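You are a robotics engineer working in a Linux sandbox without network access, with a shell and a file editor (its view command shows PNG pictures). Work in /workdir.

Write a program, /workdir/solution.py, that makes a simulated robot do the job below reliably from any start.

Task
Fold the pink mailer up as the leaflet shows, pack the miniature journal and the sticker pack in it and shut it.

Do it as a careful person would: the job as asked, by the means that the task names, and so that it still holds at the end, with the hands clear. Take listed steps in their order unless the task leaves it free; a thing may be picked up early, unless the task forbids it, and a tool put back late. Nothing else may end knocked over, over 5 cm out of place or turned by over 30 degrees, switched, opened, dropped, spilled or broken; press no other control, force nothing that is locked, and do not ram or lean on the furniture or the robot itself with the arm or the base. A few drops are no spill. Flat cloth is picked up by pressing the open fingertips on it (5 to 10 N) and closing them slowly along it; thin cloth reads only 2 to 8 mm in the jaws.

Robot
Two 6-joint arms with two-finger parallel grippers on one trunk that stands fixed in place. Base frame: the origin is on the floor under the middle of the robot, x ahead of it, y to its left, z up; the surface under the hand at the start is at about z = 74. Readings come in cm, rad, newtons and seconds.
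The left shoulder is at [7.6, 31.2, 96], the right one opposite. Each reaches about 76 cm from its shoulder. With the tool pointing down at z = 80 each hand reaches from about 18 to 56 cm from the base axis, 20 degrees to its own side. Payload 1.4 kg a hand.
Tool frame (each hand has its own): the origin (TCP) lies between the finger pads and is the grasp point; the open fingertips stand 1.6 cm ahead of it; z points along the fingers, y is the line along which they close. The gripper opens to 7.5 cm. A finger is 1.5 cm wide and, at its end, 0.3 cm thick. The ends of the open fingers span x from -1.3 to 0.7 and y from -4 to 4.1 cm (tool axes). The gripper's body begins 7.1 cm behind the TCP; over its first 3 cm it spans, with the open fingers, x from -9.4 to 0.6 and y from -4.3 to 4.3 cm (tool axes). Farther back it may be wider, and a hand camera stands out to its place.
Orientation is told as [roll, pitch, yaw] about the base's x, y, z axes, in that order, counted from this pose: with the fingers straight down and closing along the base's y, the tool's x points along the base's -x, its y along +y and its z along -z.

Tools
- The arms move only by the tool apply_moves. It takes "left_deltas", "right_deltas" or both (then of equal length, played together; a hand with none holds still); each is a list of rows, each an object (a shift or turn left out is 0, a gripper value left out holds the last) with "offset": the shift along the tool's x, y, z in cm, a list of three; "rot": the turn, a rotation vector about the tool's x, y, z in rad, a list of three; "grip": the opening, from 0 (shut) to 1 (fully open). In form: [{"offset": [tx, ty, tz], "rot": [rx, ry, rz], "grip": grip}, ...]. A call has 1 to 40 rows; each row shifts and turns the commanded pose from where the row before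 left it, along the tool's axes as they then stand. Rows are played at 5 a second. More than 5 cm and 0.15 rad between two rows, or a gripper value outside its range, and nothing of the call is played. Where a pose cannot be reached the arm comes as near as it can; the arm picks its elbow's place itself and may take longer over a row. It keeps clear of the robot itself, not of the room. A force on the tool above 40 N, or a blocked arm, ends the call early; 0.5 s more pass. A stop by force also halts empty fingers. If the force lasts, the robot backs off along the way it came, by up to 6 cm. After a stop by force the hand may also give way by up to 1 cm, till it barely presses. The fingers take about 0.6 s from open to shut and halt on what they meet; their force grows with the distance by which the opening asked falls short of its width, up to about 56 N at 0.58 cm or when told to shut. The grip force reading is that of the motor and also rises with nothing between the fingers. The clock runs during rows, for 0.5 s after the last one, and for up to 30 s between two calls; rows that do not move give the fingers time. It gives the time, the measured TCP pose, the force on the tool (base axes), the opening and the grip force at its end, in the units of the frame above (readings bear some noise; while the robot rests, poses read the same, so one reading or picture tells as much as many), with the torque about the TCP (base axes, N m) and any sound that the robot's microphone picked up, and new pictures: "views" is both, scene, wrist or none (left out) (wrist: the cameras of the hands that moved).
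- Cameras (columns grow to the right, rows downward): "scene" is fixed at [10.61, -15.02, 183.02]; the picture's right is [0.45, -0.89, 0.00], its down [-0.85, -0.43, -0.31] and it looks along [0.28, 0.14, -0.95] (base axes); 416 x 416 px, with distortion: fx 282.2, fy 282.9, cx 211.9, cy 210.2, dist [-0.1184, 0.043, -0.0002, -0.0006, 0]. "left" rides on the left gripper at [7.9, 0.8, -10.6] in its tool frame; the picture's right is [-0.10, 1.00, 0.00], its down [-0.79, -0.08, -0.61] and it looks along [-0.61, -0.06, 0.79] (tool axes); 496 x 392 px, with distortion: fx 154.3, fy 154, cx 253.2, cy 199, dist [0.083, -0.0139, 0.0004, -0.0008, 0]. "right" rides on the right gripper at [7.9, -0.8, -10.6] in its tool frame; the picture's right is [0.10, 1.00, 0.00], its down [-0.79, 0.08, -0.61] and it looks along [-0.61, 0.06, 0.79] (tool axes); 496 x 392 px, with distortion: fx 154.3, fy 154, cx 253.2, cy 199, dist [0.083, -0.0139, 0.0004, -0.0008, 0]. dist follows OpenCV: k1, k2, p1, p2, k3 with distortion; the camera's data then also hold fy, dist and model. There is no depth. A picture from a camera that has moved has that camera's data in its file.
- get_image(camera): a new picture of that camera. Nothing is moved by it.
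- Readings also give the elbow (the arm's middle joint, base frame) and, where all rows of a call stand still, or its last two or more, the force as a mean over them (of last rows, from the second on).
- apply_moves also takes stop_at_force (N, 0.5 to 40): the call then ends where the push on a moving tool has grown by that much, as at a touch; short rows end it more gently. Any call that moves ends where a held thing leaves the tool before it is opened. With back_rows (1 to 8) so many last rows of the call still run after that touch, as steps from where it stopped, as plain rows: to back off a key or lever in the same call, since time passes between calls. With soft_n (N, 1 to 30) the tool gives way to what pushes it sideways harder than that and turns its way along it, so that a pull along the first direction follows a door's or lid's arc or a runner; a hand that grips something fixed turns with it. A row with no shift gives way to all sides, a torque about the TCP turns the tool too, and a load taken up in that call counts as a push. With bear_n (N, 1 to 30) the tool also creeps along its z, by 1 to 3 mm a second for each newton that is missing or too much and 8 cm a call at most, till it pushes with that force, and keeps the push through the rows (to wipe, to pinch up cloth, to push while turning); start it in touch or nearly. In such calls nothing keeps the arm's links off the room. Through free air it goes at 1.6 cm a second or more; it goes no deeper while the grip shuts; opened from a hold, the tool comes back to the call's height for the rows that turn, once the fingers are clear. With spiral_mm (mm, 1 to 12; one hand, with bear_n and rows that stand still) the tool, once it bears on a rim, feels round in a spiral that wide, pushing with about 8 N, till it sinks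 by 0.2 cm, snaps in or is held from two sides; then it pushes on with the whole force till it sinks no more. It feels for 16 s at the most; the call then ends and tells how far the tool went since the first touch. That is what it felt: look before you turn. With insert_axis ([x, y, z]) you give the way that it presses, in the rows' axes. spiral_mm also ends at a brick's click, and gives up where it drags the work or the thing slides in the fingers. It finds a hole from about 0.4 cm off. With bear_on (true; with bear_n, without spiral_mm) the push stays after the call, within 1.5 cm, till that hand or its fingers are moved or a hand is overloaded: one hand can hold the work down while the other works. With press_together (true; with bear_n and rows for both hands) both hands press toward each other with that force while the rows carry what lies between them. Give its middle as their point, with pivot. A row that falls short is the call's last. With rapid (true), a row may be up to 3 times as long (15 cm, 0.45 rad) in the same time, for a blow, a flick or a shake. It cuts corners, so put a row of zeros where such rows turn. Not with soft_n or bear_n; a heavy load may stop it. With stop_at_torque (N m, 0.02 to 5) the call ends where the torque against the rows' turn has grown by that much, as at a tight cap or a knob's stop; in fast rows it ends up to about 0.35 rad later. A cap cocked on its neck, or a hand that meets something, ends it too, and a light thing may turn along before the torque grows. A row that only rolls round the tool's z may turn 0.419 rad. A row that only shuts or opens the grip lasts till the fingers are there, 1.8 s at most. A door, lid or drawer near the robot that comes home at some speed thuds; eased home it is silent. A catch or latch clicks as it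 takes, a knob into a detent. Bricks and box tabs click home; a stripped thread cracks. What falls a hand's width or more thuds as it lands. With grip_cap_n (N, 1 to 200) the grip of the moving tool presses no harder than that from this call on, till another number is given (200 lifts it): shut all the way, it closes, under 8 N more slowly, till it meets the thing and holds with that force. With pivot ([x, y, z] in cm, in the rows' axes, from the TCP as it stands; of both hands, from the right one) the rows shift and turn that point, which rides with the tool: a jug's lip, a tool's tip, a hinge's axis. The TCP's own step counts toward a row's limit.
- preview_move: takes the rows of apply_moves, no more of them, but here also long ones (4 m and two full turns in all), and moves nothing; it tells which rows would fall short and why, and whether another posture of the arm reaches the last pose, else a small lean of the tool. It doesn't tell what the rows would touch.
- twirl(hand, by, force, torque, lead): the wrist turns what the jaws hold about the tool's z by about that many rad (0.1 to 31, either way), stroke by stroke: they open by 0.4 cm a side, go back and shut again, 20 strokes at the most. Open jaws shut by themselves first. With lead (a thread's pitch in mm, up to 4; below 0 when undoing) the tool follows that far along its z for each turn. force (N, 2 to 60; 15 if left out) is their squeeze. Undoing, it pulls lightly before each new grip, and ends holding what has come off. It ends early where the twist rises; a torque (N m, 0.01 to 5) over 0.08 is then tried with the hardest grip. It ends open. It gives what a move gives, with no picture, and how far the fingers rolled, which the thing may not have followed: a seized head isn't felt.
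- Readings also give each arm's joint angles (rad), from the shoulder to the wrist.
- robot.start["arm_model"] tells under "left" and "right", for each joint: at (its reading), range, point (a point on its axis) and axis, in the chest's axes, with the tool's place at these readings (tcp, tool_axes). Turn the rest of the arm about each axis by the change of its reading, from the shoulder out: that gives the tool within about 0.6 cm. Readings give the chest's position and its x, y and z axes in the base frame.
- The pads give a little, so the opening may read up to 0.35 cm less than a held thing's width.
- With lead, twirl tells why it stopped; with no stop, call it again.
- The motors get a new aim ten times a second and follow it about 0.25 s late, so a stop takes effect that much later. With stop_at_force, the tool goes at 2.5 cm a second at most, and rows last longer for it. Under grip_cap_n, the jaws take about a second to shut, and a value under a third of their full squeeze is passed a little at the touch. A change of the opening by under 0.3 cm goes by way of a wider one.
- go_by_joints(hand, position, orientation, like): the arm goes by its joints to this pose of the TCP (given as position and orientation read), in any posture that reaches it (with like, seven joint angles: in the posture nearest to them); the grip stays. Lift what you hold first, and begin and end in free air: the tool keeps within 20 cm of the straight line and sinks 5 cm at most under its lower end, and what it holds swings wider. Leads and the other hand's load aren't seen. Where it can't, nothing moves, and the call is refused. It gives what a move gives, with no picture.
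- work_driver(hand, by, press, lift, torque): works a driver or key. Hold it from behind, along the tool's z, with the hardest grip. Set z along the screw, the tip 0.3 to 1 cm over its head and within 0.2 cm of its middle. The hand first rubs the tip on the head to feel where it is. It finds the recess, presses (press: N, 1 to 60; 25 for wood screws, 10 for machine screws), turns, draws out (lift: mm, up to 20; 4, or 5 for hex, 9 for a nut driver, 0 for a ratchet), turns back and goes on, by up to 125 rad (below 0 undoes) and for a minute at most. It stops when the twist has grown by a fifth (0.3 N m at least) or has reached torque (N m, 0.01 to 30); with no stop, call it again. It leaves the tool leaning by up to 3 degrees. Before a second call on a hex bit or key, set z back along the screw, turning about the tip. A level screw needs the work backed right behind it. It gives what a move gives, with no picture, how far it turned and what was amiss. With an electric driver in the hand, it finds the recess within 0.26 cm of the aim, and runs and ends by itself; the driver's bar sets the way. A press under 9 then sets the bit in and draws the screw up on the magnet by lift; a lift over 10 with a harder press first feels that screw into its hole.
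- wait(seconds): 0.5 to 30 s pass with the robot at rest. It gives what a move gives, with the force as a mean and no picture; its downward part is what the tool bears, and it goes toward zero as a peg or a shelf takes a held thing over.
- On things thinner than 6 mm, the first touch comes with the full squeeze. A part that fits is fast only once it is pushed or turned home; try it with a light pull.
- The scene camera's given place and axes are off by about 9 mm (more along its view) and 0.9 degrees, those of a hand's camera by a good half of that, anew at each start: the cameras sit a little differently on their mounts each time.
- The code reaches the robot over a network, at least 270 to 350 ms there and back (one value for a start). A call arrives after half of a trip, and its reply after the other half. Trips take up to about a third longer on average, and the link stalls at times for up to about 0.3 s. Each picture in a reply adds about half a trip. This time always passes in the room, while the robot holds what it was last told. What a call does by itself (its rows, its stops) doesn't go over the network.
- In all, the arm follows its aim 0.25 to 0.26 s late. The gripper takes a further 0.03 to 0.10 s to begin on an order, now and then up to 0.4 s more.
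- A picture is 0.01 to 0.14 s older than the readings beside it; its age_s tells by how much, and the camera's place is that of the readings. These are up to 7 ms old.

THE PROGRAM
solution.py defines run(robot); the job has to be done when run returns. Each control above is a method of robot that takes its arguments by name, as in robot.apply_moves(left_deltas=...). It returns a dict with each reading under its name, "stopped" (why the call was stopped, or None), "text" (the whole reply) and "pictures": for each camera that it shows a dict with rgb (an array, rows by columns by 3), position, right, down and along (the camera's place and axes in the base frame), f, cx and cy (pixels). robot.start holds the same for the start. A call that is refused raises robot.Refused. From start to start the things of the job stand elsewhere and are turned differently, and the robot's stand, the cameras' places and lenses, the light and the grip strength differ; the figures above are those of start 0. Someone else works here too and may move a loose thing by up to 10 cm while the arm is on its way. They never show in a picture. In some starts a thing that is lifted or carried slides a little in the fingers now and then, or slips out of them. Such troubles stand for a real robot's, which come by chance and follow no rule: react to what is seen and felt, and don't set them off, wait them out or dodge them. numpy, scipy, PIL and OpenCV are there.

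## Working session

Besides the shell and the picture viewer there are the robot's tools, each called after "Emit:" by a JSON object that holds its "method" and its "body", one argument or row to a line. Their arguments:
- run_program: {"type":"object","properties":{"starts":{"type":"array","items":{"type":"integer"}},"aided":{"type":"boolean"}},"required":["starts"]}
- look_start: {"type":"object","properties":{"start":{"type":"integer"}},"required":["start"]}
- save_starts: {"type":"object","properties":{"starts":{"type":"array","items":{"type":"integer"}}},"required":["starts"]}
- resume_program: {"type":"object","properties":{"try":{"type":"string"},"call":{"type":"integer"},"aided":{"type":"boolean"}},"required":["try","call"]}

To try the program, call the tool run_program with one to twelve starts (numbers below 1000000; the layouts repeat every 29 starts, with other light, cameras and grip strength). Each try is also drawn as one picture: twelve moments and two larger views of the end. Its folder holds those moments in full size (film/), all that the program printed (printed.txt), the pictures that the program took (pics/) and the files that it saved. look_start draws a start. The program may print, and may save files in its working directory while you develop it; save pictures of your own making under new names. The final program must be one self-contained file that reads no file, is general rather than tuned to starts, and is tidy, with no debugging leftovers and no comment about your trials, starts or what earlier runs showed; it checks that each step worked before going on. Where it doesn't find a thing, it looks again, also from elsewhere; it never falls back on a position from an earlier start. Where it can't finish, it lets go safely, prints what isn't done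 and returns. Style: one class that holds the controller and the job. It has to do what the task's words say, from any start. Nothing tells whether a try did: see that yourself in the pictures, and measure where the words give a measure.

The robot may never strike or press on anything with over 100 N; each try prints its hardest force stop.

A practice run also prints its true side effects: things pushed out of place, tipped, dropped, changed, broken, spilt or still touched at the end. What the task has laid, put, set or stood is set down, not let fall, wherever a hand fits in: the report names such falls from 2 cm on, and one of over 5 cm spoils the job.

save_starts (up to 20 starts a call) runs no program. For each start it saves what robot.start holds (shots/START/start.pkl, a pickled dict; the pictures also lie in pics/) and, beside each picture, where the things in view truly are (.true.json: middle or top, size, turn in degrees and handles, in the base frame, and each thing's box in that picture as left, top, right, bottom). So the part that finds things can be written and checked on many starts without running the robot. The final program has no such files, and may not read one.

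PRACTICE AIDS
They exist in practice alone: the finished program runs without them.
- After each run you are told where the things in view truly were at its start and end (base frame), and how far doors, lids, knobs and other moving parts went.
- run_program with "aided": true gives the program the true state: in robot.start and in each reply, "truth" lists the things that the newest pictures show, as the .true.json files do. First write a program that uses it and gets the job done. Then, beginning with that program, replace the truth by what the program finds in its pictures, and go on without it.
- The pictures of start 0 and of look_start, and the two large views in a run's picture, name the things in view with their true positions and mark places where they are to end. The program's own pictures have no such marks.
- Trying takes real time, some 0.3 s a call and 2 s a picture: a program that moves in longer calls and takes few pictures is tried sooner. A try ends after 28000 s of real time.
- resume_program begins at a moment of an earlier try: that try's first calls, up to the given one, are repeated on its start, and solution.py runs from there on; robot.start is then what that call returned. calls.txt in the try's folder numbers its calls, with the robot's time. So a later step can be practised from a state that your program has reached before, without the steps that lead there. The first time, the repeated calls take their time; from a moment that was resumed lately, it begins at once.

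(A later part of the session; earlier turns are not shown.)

```bash
cd /workdir; cat solution.py; wc -l dev/*.py; cat dev/X; cat dev/L; cat dev/V
```

```text
import sys; sys.path.insert(0,'/workdir/dev')
from ex import *
def exp(s):
    setf(s,**TRAY);setf(s,3,B=86);setf(s,6,lid=0,tuck=0,Lw=0,Rw=0);s.may_have_slid(1)
    if hasattr(s,'overlay'):
        for h in HANDS: s.track(s.snap(h));est(s)
    s.tr()
    s.hold_tuck('left');s.ck('tuck');s.fold_wing('right');s.leave_tuck('left');s.ck('wing1')
    s.hold_tuck('right');s.fold_wing('left');s.ck('wing2');s.crease_tuck('right');s.ck('creased')
def run(robot): D(robot,'/workdir/runs/066_start1/ck_free.pkl').guard(exp)
   19 dev/an1.py
   16 dev/an2.py
    7 dev/an3.py
    8 dev/an4.py
   47 dev/cal1.py
   27 dev/cal2.py
   43 dev/cal3.py
  587 dev/core.py
   66 dev/dbg.py
   39 dev/ex.py
   20 dev/fing.py
   33 dev/fing2.py
   22 dev/geom.py
  319 dev/job.py
   65 dev/lib0.py
   16 dev/mont.py
   41 dev/mosaic.py
   62 dev/off.py
   60 dev/plan.py
   20 dev/rebuild.py
    9 dev/showmos.py
   11 dev/summ.py
   12 dev/tops.py
 1549 total
#!/usr/bin/env bash
# X run ck  (experiment body on stdin)
(echo "import sys; sys.path.insert(0,'/workdir/dev')
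from ex import *"; cat; echo "def run(robot): D(robot,'/workdir/runs/$1/ck_$2.pkl').guard(exp)") > /workdir/solution.py
#!/usr/bin/env bash
R=$(ls -dt /workdir/runs/*|head -1); echo $R; cat $R/log.txt | grep -v "${1:-^$}" | cut -c1-420
#!/usr/bin/env bash
# V cols scale pattern...
R=$(ls -dt /workdir/runs/*|head -1); c=$1; s=$2; shift; shift; F=""
for p in "$@"; do F="$F $(ls $R/ov/$p*.jpg 2>/dev/null)"; done
python3 -c "import cv2,numpy;cv2.imwrite(\"/workdir/view/a.png\",numpy.zeros((8,8),numpy.uint8))"; [ -z "${F// /}" ] || python3 /workdir/dev/mont.py /workdir/view/a.png $c $s $F
```

```bash
cd /workdir; cat dev/core.py
```

```text
"""Folds the pink roll-end mailer, packs the journal and the sticker pack, and shuts it.

Lengths are in cm. The mailer's frame has its origin on the table under the middle of the
floor panel, x towards its right wall, y towards its lid and z up. A hand's pose is the
pair (place of the shut fingertips, rotation of the tool).
"""
import re
from collections import namedtuple

import cv2
import numpy as np
from scipy.optimize import least_squares
from scipy.spatial.transform import Rotation

HANDS = ("left", "right")
JOINTS = [0, 1, 3, 4, 5, 6]
TIP = np.array([0.1, 0.0, 1.6])
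FULL_OPENING = 7.5
FINGER_OUTLINE = np.array([[0.65, 0.165, 1.6], [0.69, 0.627, -1.07], [0.76, 2.24, -5.0]]) - TIP
JOINT_DRAG = np.array([0.0065, 0.006, 0.005, 0.014, 0.014, 0.016])
JOINT_DRAG_PER_LOAD = np.array([0, 0.0021, 0.003, 0.005, 0, 0])
JOINT_BIAS_PER_LOAD = np.array([0, -0.0003, -0.00055, -0.006, -0.01, 0])
JOINT_SCATTER = np.array([0.003, 0.006, 0.005, 0.009, 0.007, 0.008])
JOINT_STIFFNESS = np.array([80, 80, 80, 10, 10, 10])
CARD = 0.17

# A waypoint: the fingertips' place, the tool's rotation, the opening, and the force to exert there.
Stop = namedtuple("Stop", "place axes opening force", defaults=(None, np.zeros(3)))

# An arm's error terms: joint zeros, sag, play, and a small twist at each joint and at the tool.
ARM_PRIOR = np.r_[[0] * 6, 0, 0, 0, 0.008, 0.015, 0, -0.002, -0.001, -0.001, -0.002, -0.003, -0.004, [0] * 42]
ARM_SPREAD = np.r_[0.012, 0.015, 0.015, 0.04, 0.04, 0.04, 0, 0.002, 0.002, 0.008, 0.008, 0, [0.0015] * 3, [0.0025] * 3,
                   ([0.1] * 3 + [0.004] * 3) * 6, [0.25] * 3, [0.01] * 3]
ARM = {"left": slice(0, 60), "right": slice(60, 120)}
BOX, FOLDS, SLACK = slice(120, 126), slice(126, 142), slice(142, 148)


def blank_panels():
    """The die-cut: each panel's parent, hinge point, hinge axis and outline when flat."""
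    def both(half):
        return half + [(-x, y) for x, y in half[::-1]]

    def mirrored(points, sx, sy=1):
        return [(sx * x, sy * y) for x, y in points][::sx * sy]

    ear = [(9.48, 6.2), (14.65, 6.2), (15.03, 6.6), (15.03, 10.05), (12.6, 11.4), (9.48, 11.62)]
    outer = [(9.82, -5.95), (15.72, -6.03), (15.72, 6.03), (9.82, 5.95)]
    top = [(15.72, -5.62), (16.4, -5.62), (16.4, 5.62), (15.72, 5.62)]
    inner = [(16.4, -5.6), (22.15, -5.33), (22.15, -4.2), (22.45, -4.0), (22.45, -2.2), (22.15, -2.0),
             (22.15, 2.0), (22.45, 2.2), (22.45, 4.0), (22.15, 4.2), (22.15, 5.33), (16.4, 5.6)]
    wing = [(8.7, 12.1), (9.6, 12.2), (10.5, 12.65), (11.5, 13.55), (12.6, 15.0), (13.8, 16.95), (13.8, 20.95),
            (8.7, 22.7)]
    panels = {
        "floor": (None, (0, 0), (1, 0), both([(9.82, -5.9), (9.82, 5.9)])),
        "front": ("floor", (0, -5.9), (-1, 0),
                  both([(0.45, -10.8), (0.9, -11.15), (1.12, -11.8), (9.48, -11.8), (9.48, -5.9)])),
        "back": ("floor", (0, 5.9), (1, 0), both([(9.48, 5.9), (9.48, 11.8)])),
        "lid": ("back", (0, 11.8), (1, 0), both([(8.7, 11.8), (8.7, 23.25)])),
        "tuck": ("lid", (0, 23.25), (1, 0), both([(8.33, 23.25), (8.33, 27.0), (8.0, 27.95), (7.35, 28.55), (6.4, 28.8)])),
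    }
    for side, s in (("left", -1), ("right", 1)):
        panels[side + " front ear"] = ("front", (s * 9.48, 0), (0, -s), mirrored(ear, s, -1))
        panels[side + " back ear"] = ("back", (s * 9.48, 0), (0, -s), mirrored(ear, s))
        panels[side + " outer"] = ("floor", (s * 9.82, 0), (0, -s), mirrored(outer, s))
        panels[side + " top"] = (side + " outer", (s * 15.72, 0), (0, -s), mirrored(top, s))
        panels[side + " inner"] = (side + " top", (s * 16.4, 0), (0, -s), mirrored(inner, s))
        panels[side + " wing"] = ("lid", (s * 8.7, 0), (0, -s), mirrored(wing, s))
    return {name: (parent, np.array([*point, 0.1]), np.array([*axis, 0.0]), np.array(outline))
            for name, (parent, point, axis, outline) in panels.items()}


PANELS = blank_panels()
NAMES = list(PANELS)


def turn(vector):
    return cv2.Rodrigues(np.asarray(vector, float))[0]


def turn_of(matrix):
    return Rotation.from_matrix(matrix).as_rotvec()


def unit(v):
    v = np.asarray(v, float)
    return v / (np.linalg.norm(v, axis=-1, keepdims=True) + 1e-12)


def tool_axes(fingers, camera_side):
    """The tool's rotation with its fingers along one direction and its camera towards another."""
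    z = unit(fingers)
    y = unit(np.cross(z, camera_side))
    return np.column_stack([np.cross(y, z), y, z])


def project(picture, camera, points):
    """Pixels of points for a camera pose (place, rotation), and which of them are in the picture."""
    local = (points - camera[0]) @ camera[1]
    depth = np.maximum(local[..., 2], 0.3)
    x, y = local[..., 0] / depth, local[..., 1] / depth
    seen = (local[..., 2] > 1) & (x * x + y * y < 3.6)
    r2 = np.minimum(x * x + y * y, 3.6)
    k1, k2, p1, p2, k3 = picture.get("dist", np.zeros(5))
    radial = 1 + r2 * (k1 + r2 * (k2 + r2 * k3))
    u = picture["f"] * (x * radial + 2 * p1 * x * y + p2 * (r2 + 2 * x * x)) + picture["cx"]
    v = picture.get("fy", picture["f"]) * (y * radial + p1 * (r2 + 2 * y * y) + 2 * p2 * x * y) + picture["cy"]
    rows, columns = picture["rgb"].shape[:2]
    return np.stack([u, v], -1), seen & (u > 3) & (v > 3) & (u < columns - 4) & (v < rows - 4)


def sample(image, pixels):
    grid = np.atleast_3d(pixels.reshape(-1, pixels.shape[-2], 2)).astype(np.float32)
    values = cv2.remap(np.asarray(image, np.float32), grid, None, cv2.INTER_LINEAR, borderMode=cv2.BORDER_REPLICATE)
    return values.reshape(pixels.shape[:-1] + image.shape[2:])


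def chroma(rgb):
    logs = np.log(np.asarray(rgb, np.float32) + 4)
    return np.stack([logs[..., 0] - logs[..., 1], logs[..., 2] - logs[..., 1]], -1)


class Trouble(Exception):
    """A step that did not work."""


class Core:
    def __init__(self, robot):
        self.robot = robot
        self.now = robot.start
        self.chain = {hand: self.read_chain(hand) for hand in HANDS}
        self.state = np.r_[ARM_PRIOR, ARM_PRIOR, 42, 0, 74, 0, 0, -np.pi / 2, np.zeros(22)]
        self.cov = np.diag(np.r_[ARM_SPREAD, ARM_SPREAD, 3, 3, 0.5, 0.002, 0.002, 0.2, np.zeros(22)] ** 2)
        self.aim = {hand: self.joints(hand) for hand in HANDS}
        self.sent = {hand: self.forward(hand, self.aim[hand])[:2] for hand in HANDS}
        self.heading = {hand: np.zeros(6) for hand in HANDS}
        self.trim = {hand: np.zeros(6) for hand in HANDS}
        self.force = {hand: np.zeros(3) for hand in HANDS}
        self.behind = {hand: False for hand in HANDS}
        self.servo = {hand: np.tile([1.0, 0], (6, 1)) for hand in HANDS}
        self.servo_cov = {hand: np.tile(np.diag([0.15, 0.004]) ** 2, (6, 1, 1)) for hand in HANDS}
        self.opening = {hand: FULL_OPENING for hand in HANDS}
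        self.pink = {camera: np.array([0.33, 0.09]) for camera in (*HANDS, "scene")}
        self.told_mount = {hand: self.given_mount(hand) for hand in HANDS}
        self.mount = dict(self.told_mount)
        self.sounds, self.carrying = [], False
        self.build_blank()

    # ---------------------------------------------------------------- arm model

    def read_chain(self, hand):
        model, chest = self.robot.start["arm_model"][hand], np.array(self.now["chest position"])
        axes = Rotation.from_matrix(np.array(model["tool_axes"]).T).as_matrix()
        return dict(at=np.array(model["at"])[JOINTS], range=np.array(model["range"])[JOINTS],
                    point=np.array(model["point"])[JOINTS] + chest, axis=unit(np.array(model["axis"])[JOINTS]),
                    tip=np.array(model["tcp"]) + chest + axes @ TIP, axes=axes)

    def forward(self, hand, q, twists=None):
        """Fingertip place, tool rotation, Jacobian and link frames at joint angles q."""
        chain = self.chain[hand]
        R, t, frames = np.eye(3), np.zeros(3), []
        for i, point in enumerate([*chain["point"], chain["tip"]]):
            step = turn(chain["axis"][i] * (q[i] - chain["at"][i])) if i < 6 else np.eye(3)
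            frames.append((R @ point + t, R))
            if twists is not None:
                step, t = turn(twists[i, 3:]) @ step, t + R @ twists[i, :3]
            t, R = t + R @ (point - step @ point), R @ step
        tip = R @ chain["tip"] + t
        axes = np.array([frame[1] @ axis for frame, axis in zip(frames, chain["axis"])])
        levers = tip - np.array([frame[0] for frame in frames[:6]])
        return tip, R @ chain["axes"], np.vstack([np.cross(axes, levers).T, axes.T]), frames

    def gravity(self, hand, q):
        """The torque (N m) that the links' weight puts on each joint."""
        tip, R, jacobian, frames = self.forward(hand, q)
        at = np.array([frame[0] for frame in frames[:6]])
        masses = np.array([0, 1.47, 0.98, 0.47, 0.4, 0.6])
        middles = np.array([at[0], (at[1] + at[2]) / 2, (at[2] + at[3]) / 2, 0.3 * at[3] + 0.7 * at[4], at[5],
                            tip + R @ [-4.5, 0, -11.6]])
        moments = np.cumsum((masses[:, None] * middles)[::-1], 0)[::-1] - np.cumsum(masses[::-1])[::-1, None] * at
        return (np.cross(moments, [0, 0, -0.0981]) * jacobian[3:].T).sum(1)

    def true_forward(self, hand, q, terms=None, heading=None):
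        """As forward, but where the hand truly is when the motors read q."""
        terms = self.state[ARM[hand]] if terms is None else terms
        heading = self.heading[hand] if heading is None else heading
        bent = q + terms[:6] + terms[6:12] * self.gravity(hand, q) + terms[12:18] * heading
        return self.forward(hand, bent, terms[18:].reshape(7, 6))

    def solve(self, hand, pose, q, twists=None):
        q = np.array(q, float)
        for _ in range(40):
            tip, R, jacobian, _ = self.forward(hand, q, twists)
            miss = np.r_[pose[0] - tip, 20 * turn_of(pose[1] @ R.T)]
            if np.abs(miss).max() < 0.003:
                return q
            jacobian[3:] *= 20
            step = np.linalg.solve(jacobian.T @ jacobian + 0.02 * np.eye(6), jacobian.T @ miss)
            q += step / max(1, np.abs(step).max() / 0.4)
        return None

    def inverse(self, hand, pose, q=None):
        """Motor angles that truly bring the hand to a pose, or None where it is out of reach."""
        terms, limits = self.state[ARM[hand]], self.chain[hand]["range"]
        q = self.solve(hand, pose, self.aim[hand] if q is None else q, terms[18:].reshape(7, 6))
        if q is None:
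            return None
        q = q - terms[:6] - terms[6:12] * self.gravity(hand, q)
        return q if np.all((q > limits[:, 0] + 0.06) & (q < limits[:, 1] - 0.06)) else None

    def read_pose(self, hand):
        R = Rotation.from_euler("xyz", self.now[hand + "_orientation"]).as_matrix() @ np.diag([-1.0, 1, -1])
        return np.array(self.now[hand + "_position"]) + R @ TIP, R

    def joints(self, hand):
        return np.array(self.now[hand + "_joint angles"])[JOINTS]

    def where(self, hand):
        return self.true_forward(hand, self.joints(hand))[:2]

    def aimed(self, hand):
        return self.true_forward(hand, self.aim[hand], heading=np.zeros(6))[:2]

    def width(self, hand):
        return self.now[hand + "_width"]

    # ---------------------------------------------------------------- motion

    def play(self, tracks, **options):
        """Plays rows of (motor angles, opening, force) for one or both hands."""
        count, done = max(map(len, tracks.values())), 0
        while done < count or any(self.behind[hand] for hand in tracks):
            rows, first = {hand + "_deltas": [] for hand in tracks}, done
            for _ in range(40):
                if done < count or any(self.behind[hand] for hand in tracks):
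                    for hand, track in tracks.items():
                        rows[hand + "_deltas"].append(self.row(hand, *track[min(done, len(track) - 1)]))
                    done += 1
            self.now = self.robot.apply_moves(**rows, **options)
            self.sounds += re.findall("click|thud", str(self.now.get("heard")))
            reason = self.now["stopped"] or "".join(f"{key}: {value}" for key, value in self.now.items() if "out of reach" in key)
            if reason:
                idle = {hand: [(self.aim[hand], self.opening[hand], self.force[hand])] for hand in HANDS if hand not in tracks}
                for hand in HANDS if self.now["stopped"] else tracks:
                    self.aim[hand], self.behind[hand], self.force[hand] = self.joints(hand), False, np.zeros(3)
                    self.sent[hand] = self.forward(hand, self.aim[hand])[:2]
                if "left the tool" not in reason or self.carrying:
                    for hand in idle if self.now["stopped"] else tracks:
                        self.anchor(hand)
                    raise Trouble(f"a move ended early ({reason})")
                tracks, done = {**tracks, **idle}, min(first + int(re.search(r"row (\d+)", reason)[1]), count - 1)

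    def lead(self, hand):
        """How far the motors must be told beyond their aim, against friction, weight and play."""
        load = self.gravity(hand, self.aim[hand])
        scale, bias = self.servo[hand].T
        drag = (JOINT_DRAG + JOINT_DRAG_PER_LOAD * np.abs(load)) * scale - self.state[ARM[hand]][12:18]
        push = self.force[hand] @ self.forward(hand, self.aim[hand])[2][:3] / 100 / JOINT_STIFFNESS
        return drag * self.heading[hand] + JOINT_BIAS_PER_LOAD * load + bias + self.trim[hand] + push

    def learn_servo(self, hand):
        """Refines each joint's friction and bias by what a move through free air has left."""
        drag = (JOINT_DRAG + JOINT_DRAG_PER_LOAD * np.abs(self.gravity(hand, self.aim[hand]))) * self.heading[hand]
        for j in np.flatnonzero(np.abs(self.heading[hand]) > 0.99):
            h, cov = np.array([drag[j], 1]), self.servo_cov[hand][j] + np.diag([0, 0.0004 ** 2])
            gain = cov @ h / (h @ cov @ h + JOINT_SCATTER[j] ** 2)
            self.servo[hand][j] += gain * np.clip(self.joint_miss(hand)[j] + self.trim[hand][j], -0.015, 0.015)
            self.servo_cov[hand][j] = cov - np.outer(gain, h @ cov)

    def joint_miss(self, hand):
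        return self.aim[hand] - self.state[ARM[hand]][12:18] * self.heading[hand] - self.joints(hand)

    def felt(self, hand):
        """The force that the fingertips exert, by how far the joints give."""
        weights = 1 / (JOINT_SCATTER * JOINT_STIFFNESS)
        levers = self.forward(hand, self.aim[hand])[2][:3].T / 100 * weights[:, None]
        return self.force[hand] + np.linalg.lstsq(levers, (self.joint_miss(hand) + self.trim[hand]) / JOINT_SCATTER, rcond=None)[0]

    def row(self, hand, q, opening, force):
        self.heading[hand] = np.clip(self.heading[hand] + (q - self.aim[hand]) / 0.005, -1, 1)
        self.trim[hand] *= np.exp(-np.abs(q - self.aim[hand]) / 0.05)
        self.aim[hand], self.opening[hand], self.force[hand] = q, opening, force
        (tip0, R0), (tip1, R1) = self.sent[hand], self.forward(hand, q + self.lead(hand))[:2]
< truncated lines 283-328 >
...d, own in stops.items()}, **options)

    def swing(self, stops, **options):
        self.play({hand: self.joint_track(hand, stop) for hand, stop in stops.items()}, **options)
        for hand in stops:
            self.learn_servo(hand)

    def grip(self, hand, opening, **options):
        self.play({hand: [(self.aim[hand], opening, self.force[hand])] * 2}, **options)

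    def settle(self, *hands, tolerance=0.15):
        """Takes out what the joints' friction has left of a move."""
        for _ in range(4):
            late = {}
            for hand in hands:
                miss = self.joint_miss(hand)
                if np.linalg.norm(self.aimed(hand)[0] - self.where(hand)[0]) > tolerance:
                    back = (miss * self.heading[hand] < 0.9 * np.abs(miss)) & (np.abs(miss) > 0.004)
                    self.heading[hand] = np.where(back, np.sign(miss), self.heading[hand])
                    self.trim[hand] = np.where(back, 0, np.clip(self.trim[hand] + miss, -0.025, 0.025))
                    late[hand] = [(self.aim[hand], self.opening[hand], self.force[hand])]
            if not late:
                return
            self.play(late)

    # ---------------------------------------------------------------- mailer model

    def build_blank(self):
        """Points along the panels' edges, and a map that tells the panel at each spot of the blank."""
        self.panel_map = np.full((920, 1000), -1, np.int8)
        points, tangents, owners = [], [], []
        for index, (_, _, _, outline) in enumerate(PANELS.values()):
            cv2.fillPoly(self.panel_map, [np.round((outline + [25, 15]) * 20).astype(np.int32)], index)
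            for a, b in zip(outline, np.roll(outline, -1, 0)):
                count = int(np.linalg.norm(b - a) / 0.55)
                for i in range(count):
                    points.append([*(a + (b - a) * (i + 0.5) / count), 0.1])
                    tangents.append([*unit(b - a), 0])
                    owners.append(index)
        self.edge_points, self.edge_tangents, self.edge_owners = map(np.array, (points, tangents, owners))
        self.hangs_on = np.eye(len(NAMES), dtype=bool)
        for index, (parent, *_) in enumerate(PANELS.values()):
            if parent:
                self.hangs_on[index] |= self.hangs_on[NAMES.index(parent)]

    def box_pose(self, state=None):
        box = (self.state if state is None else state)[BOX]
        return box[:3].copy(), turn([box[3], box[4], 0]) @ turn([0, 0, box[5]])

    def panel_poses(self, state=None):
        state = self.state if state is None else state
        poses = [self.box_pose(state)]
        for (parent, point, axis, _), angle in zip(list(PANELS.values())[1:], state[FOLDS]):
            (t, R), fold = poses[NAMES.index(parent)], turn(axis * angle)
            poses.append((t + R @ (point - fold @ point), R @ fold))
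        return np.array([pose[0] for pose in poses]), np.array([pose[1] for pose in poses])

    def at(self, place, R, opening=None, force=(0, 0, 0)):
        """A hand's stop, given in the mailer's frame, in the base frame."""
        origin, axes = self.box_pose()
        return Stop(origin + axes @ place, axes @ R, opening, axes @ force)

    def in_box(self, pose):
        origin, axes = self.box_pose()
        return axes.T @ (pose[0] - origin), axes.T @ pose[1]

    def fold(self, name):
        return np.degrees(self.state[FOLDS][NAMES.index(name) - 1])

    def expect(self, name, degrees, spread):
        self.doubt(FOLDS.start + NAMES.index(name) - 1, np.radians(spread), np.radians(degrees))

    def doubt(self, index, spread, value=None):
        """Forgets what was known of one term of the state."""
        self.cov[index, :] = self.cov[:, index] = 0
        self.cov[index, index] = spread ** 2
        if value is not None:
            self.state[index] = value

    def may_have_slid(self, distance):
        for index, spread in ((0, distance), (1, distance), (5, distance / 12)):
            self.cov[BOX.start + index, BOX.start + index] += spread ** 2

    def first_hit(self, poses, eye, rays):
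        """The panel that each ray meets first (-1 for none), and at what multiple of the ray."""
        nearest, panel = np.full(len(rays), np.inf), np.full(len(rays), -1)
        for index, (t, R) in enumerate(zip(*poses)):
            start, along = (eye - t) @ R - [0, 0, 0.1], rays @ R
            reach = -start[2] / np.where(np.abs(along[:, 2]) < 1e-9, 1e-9, along[:, 2])
            cell = np.clip((start[:2] + reach[:, None] * along[:, :2] + [25, 15]) * 20 + 0.5, 0, [999, 919]).astype(int)
            hit = (self.panel_map[cell[:, 1], cell[:, 0]] == index) & (reach > 0) & (reach < nearest)
            nearest[hit], panel[hit] = reach[hit], index
        return panel, nearest

    # ---------------------------------------------------------------- cameras

    def given_mount(self, hand):
        picture, (tip, R) = self.now["pictures"][hand], self.read_pose(hand)
        place, axes = self.given_camera(picture)
        return R.T @ (place - tip), R.T @ axes

    @staticmethod
    def given_camera(picture):
        axes = np.column_stack([picture["right"], picture["down"], picture["along"]])
        return np.array(picture["position"]), Rotation.from_matrix(axes).as_matrix()

    def snap(self, hand):
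        """A picture from a hand's camera, with the arm's posture."""
        picture = dict(self.robot.get_image(camera=hand)["pictures"][hand])
        place, axes = self.given_camera(picture)
        R = axes @ self.told_mount[hand][1].T
        q = self.solve(hand, (place - R @ self.told_mount[hand][0], R), self.joints(hand))
        picture.update(hand=hand, q=self.joints(hand) if q is None else q, heading=self.heading[hand].copy(), width=self.width(hand))
        return picture

    def camera(self, picture, state=None):
        state, hand = self.state if state is None else state, picture["hand"]
        tip, R, _, _ = self.true_forward(hand, picture["q"], state[ARM[hand]], picture["heading"])
        tip, R = tip + state[SLACK][:3], turn(state[SLACK][3:]) @ R
        return tip + R @ self.mount[hand][0], R @ self.mount[hand][1]

    def pinkness(self, rgb, camera):
        off = (chroma(rgb) - self.pink[camera]) / [0.2, 0.24]
        return np.clip(1.5 - 1.25 * np.linalg.norm(off, axis=-1), 0, 1)

    @staticmethod
    def edge_normals(picture, camera, points, tangents, outward):
        pixels, seen = project(picture, camera, points)
        along = project(picture, camera, points + 0.02 * tangents)[0] - pixels
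        out = project(picture, camera, points + 0.02 * outward)[0] - pixels
        normals = unit(along[:, ::-1] * [1, -1])
        return pixels, normals * np.sign((normals * out).sum(1))[:, None], seen

    def finger_edges(self, width):
        points, tangents, outward = [], [], []
        for side in (1, -1):
            for a, b in zip(FINGER_OUTLINE, FINGER_OUTLINE[1:]):
                for share in np.linspace(0.12, 0.88, 10):
                    points.append((a + (b - a) * share + [0, width / 2, 0]) * [1, side, 1])
                    tangents.append(unit(b - a) * [1, side, 1])
                    outward.append([0, side, 0])
        if width < 0.1:
            points, tangents, outward = points + [FINGER_OUTLINE[0] * [1, 0, 1]] * 3, tangents + [[0, 1, 0]] * 3, outward + [[0, 0, 1]] * 3
        return np.array(points), np.array(tangents), np.array(outward)

    def fit_mount(self, hand, pictures):
        """Places a hand's camera by where its pictures show the fingers."""
        place, axes = self.mount[hand]
        edges = [self.finger_edges(picture["width"]) for picture in pictures]
        reds = [np.log(cv2.GaussianBlur(picture["rgb"][..., 0].astype(np.float32), (0, 0), 0.7) + 10) for picture in pictures]
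        shifts = np.mgrid[-1:1.01:0.125, -1.5:1.51:0.125, -3:3.01:0.25].reshape(3, -1).T @ axes.T
        score = 0
        for picture, red, edge in zip(pictures, reds, edges):
            normals = self.edge_normals(picture, (place, axes), *edge)[1]
            pixels = project(picture, (place, axes), edge[0] - shifts[:, None])[0]
            score += np.minimum(sample(red, pixels + 1.5 * normals) - sample(red, pixels - 1.5 * normals), 0.7).sum(1)
        x = np.r_[shifts[np.argmax(score)], 0, 0, 0]

        def mounted(x):
            return turn(0.006 * x[3:]) @ (place + x[:3]), turn(0.006 * x[3:]) @ axes

        def misses(x):
            return np.concatenate([((project(picture, mounted(x), points)[0] - found) * normals).sum(1)
                                   for picture, points, found, normals in matches] + [x[3:]])

        for _ in range(3):
            matches, offsets = [], np.arange(-3, 3.1, 0.5)
            for picture, edge in zip(pictures, edges):
                pixels, normals, _ = self.edge_normals(picture, mounted(x), *edge)
                profile = sample(picture["rgb"][..., 0], pixels[:, None] + offsets[:, None] * normals[:, None])
                rise = np.maximum(np.diff(profile, axis=1), 0) ** 2
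                found = pixels + normals * (rise @ (offsets[:-1] + 0.25) / (rise.sum(1) + 1e-6))[:, None]
                clear = profile[:, -1] - profile[:, 0] > 15
                matches.append((picture, edge[0][clear], found[clear], normals[clear]))
            x = least_squares(misses, x, loss="cauchy", f_scale=0.4).x
        self.mount[hand] = mounted(x)
        return np.median(np.abs(misses(x)))

    # ---------------------------------------------------------------- tracking the mailer

    def edge_geometry(self, state, eye):
        """The edge points as the outline of card of some thickness, with their tangents and outward directions."""
        poses = self.panel_poses(state)
        t, R = poses[0][self.edge_owners], poses[1][self.edge_owners]
        points = np.einsum("nij,nj->ni", R, self.edge_points) + t
        tangents = np.einsum("nij,nj->ni", R, self.edge_tangents)
        outward = unit(np.cross(tangents, points - eye))
        outward *= np.sign((outward * np.cross(tangents, R[:, :, 2])).sum(1))[:, None]
        points += outward * np.abs((outward * R[:, :, 2]).sum(1))[:, None] * CARD / 2
        return poses, points, tangents, outward

    def match_edges(self, picture, state, reach):
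        """Finds, within reach pixels of where the model puts it, the outline of the card."""
        camera = self.camera(picture, state)
        poses, points, tangents, outward = self.edge_geometry(state, camera[0])
        pixels, normals, seen = self.edge_normals(picture, camera, points, tangents, outward)
        rays = points - camera[0]
        pixel = np.linalg.norm(rays, axis=1, keepdims=True) / picture["f"]
        for gap in (1.0, 3.5):
            seen &= self.first_hit(poses, camera[0], rays + gap * pixel * outward)[0] < 0
        seen &= self.first_hit(poses, camera[0], rays - (CARD / 2 + 2 * pixel) * outward)[0] >= 0
        index = np.flatnonzero(seen)
        if len(index) == 0:
            return index, pixels[index], normals[index], index
        offsets = np.arange(-reach - 3, reach + 3.01, 0.5)
        colours = sample(picture["rgb"], pixels[index, None] + offsets[:, None] * normals[index, None])
        pink = self.pinkness(colours, picture["hand"])
        drop = (pink[:, :-12] + pink[:, 2:-10] + pink[:, 4:-8] - pink[:, 8:-4] - pink[:, 10:-2] - pink[:, 12:]) / 3
        best, each = np.argmax(drop - 0.25 * np.abs(offsets[6:-6]) / reach, 1), np.arange(len(index))
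        window = colours[each[:, None], best[:, None] + np.arange(13)]
        inside, outside = window[:, :2].mean(1), window[:, -2:].mean(1)
        hidden = (np.abs(chroma(outside)).max(1) < 0.22) & (outside[:, 0] < 0.55 * inside[:, 0])
        contrast = inside - outside * ((inside * outside).sum(1) / ((outside ** 2).sum(1) + 1))[:, None]
        share = ((window - outside[:, None]) * contrast[:, None]).sum(2) / (((inside - outside) * contrast).sum(1)[:, None] + 1e-3)
        found = pixels[index] + normals[index] * (offsets[best] + 0.5 * np.clip(share, -0.2, 1.2).sum(1) - 0.25)[:, None]
        good = (drop[each, best] > 0.45) & ~hidden
        return index[good], found[good], normals[index][good], index

    def edge_jacobian(self, picture, state, index, normals):
        """Pixels of the edge points, and how they move along their normals with each term of the state."""
        hand, camera = picture["hand"], self.camera(picture, state)
        poses, points, _, _ = self.edge_geometry(state, camera[0])
        points = points[index]
        pixels = project(picture, camera, points)[0]
        pull = np.column_stack([((project(picture, camera, points + 0.01 * axis)[0] - pixels) * normals).sum(1) * 100
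                                for axis in np.eye(3)])
        H = np.zeros((len(index), len(state)))
        H[:, BOX] = np.hstack([pull, np.cross(points - poses[0][0], pull)])
        for k, (_, point, axis, _) in enumerate(PANELS.values()):
            if k:
                swing = np.cross(poses[1][k] @ axis, points - poses[0][k] - poses[1][k] @ point)
                H[:, FOLDS.start + k - 1] = (swing * pull).sum(1) * self.hangs_on[self.edge_owners[index], k]
        tip, _, jacobian, frames = self.true_forward(hand, picture["q"], state[ARM[hand]], picture["heading"])
        H[:, SLACK] = -np.hstack([pull, np.cross(points - tip, pull)])
        twists = [np.block([[R, np.cross(R.T, tip - point).T], [np.zeros((3, 3)), R]]) for point, R in frames]
        H[:, ARM[hand]] = H[:, SLACK] @ np.hstack([jacobian, jacobian * self.gravity(hand, picture["q"]),
                                                   jacobian * picture["heading"], *twists])
        return pixels, H

    def track(self, picture, reaches=(12, 7, 4, 3), need=0.4):
        """Refines arms, mailer and folds by one picture; tells what share of the outline was where it should be."""
        for index, spread in zip(range(SLACK.start, SLACK.stop), [0.07] * 3 + [0.003] * 3):
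            self.doubt(index, spread, 0)
        state, identity = self.state.copy(), np.eye(len(self.state))
        for reach in reaches:
            index, found, normals, sought = self.match_edges(picture, state, reach)
            if len(index) < 12:
                return 0.0
            for scale in (reach, reach / 2, reach / 4):
                pixels, H = self.edge_jacobian(picture, state, index, normals)
                miss = ((found - pixels) * normals).sum(1)
                weighted = H.T / (1 + (miss / scale) ** 2) / max(1.2, reach / 3) ** 2
                cov = np.linalg.solve(identity + self.cov @ weighted @ H, self.cov)
                state = self.state + cov @ weighted @ (miss + H @ (state - self.state))
        share = np.sum(np.abs(miss) < 1.5) / len(sought)
        picture.update(state=state.copy(), found=found[np.abs(miss) < 1.5])
        if share > need:
            self.state, self.cov = state, (cov + cov.T) / 2
            self.state[SLACK] = 0
        return share
```

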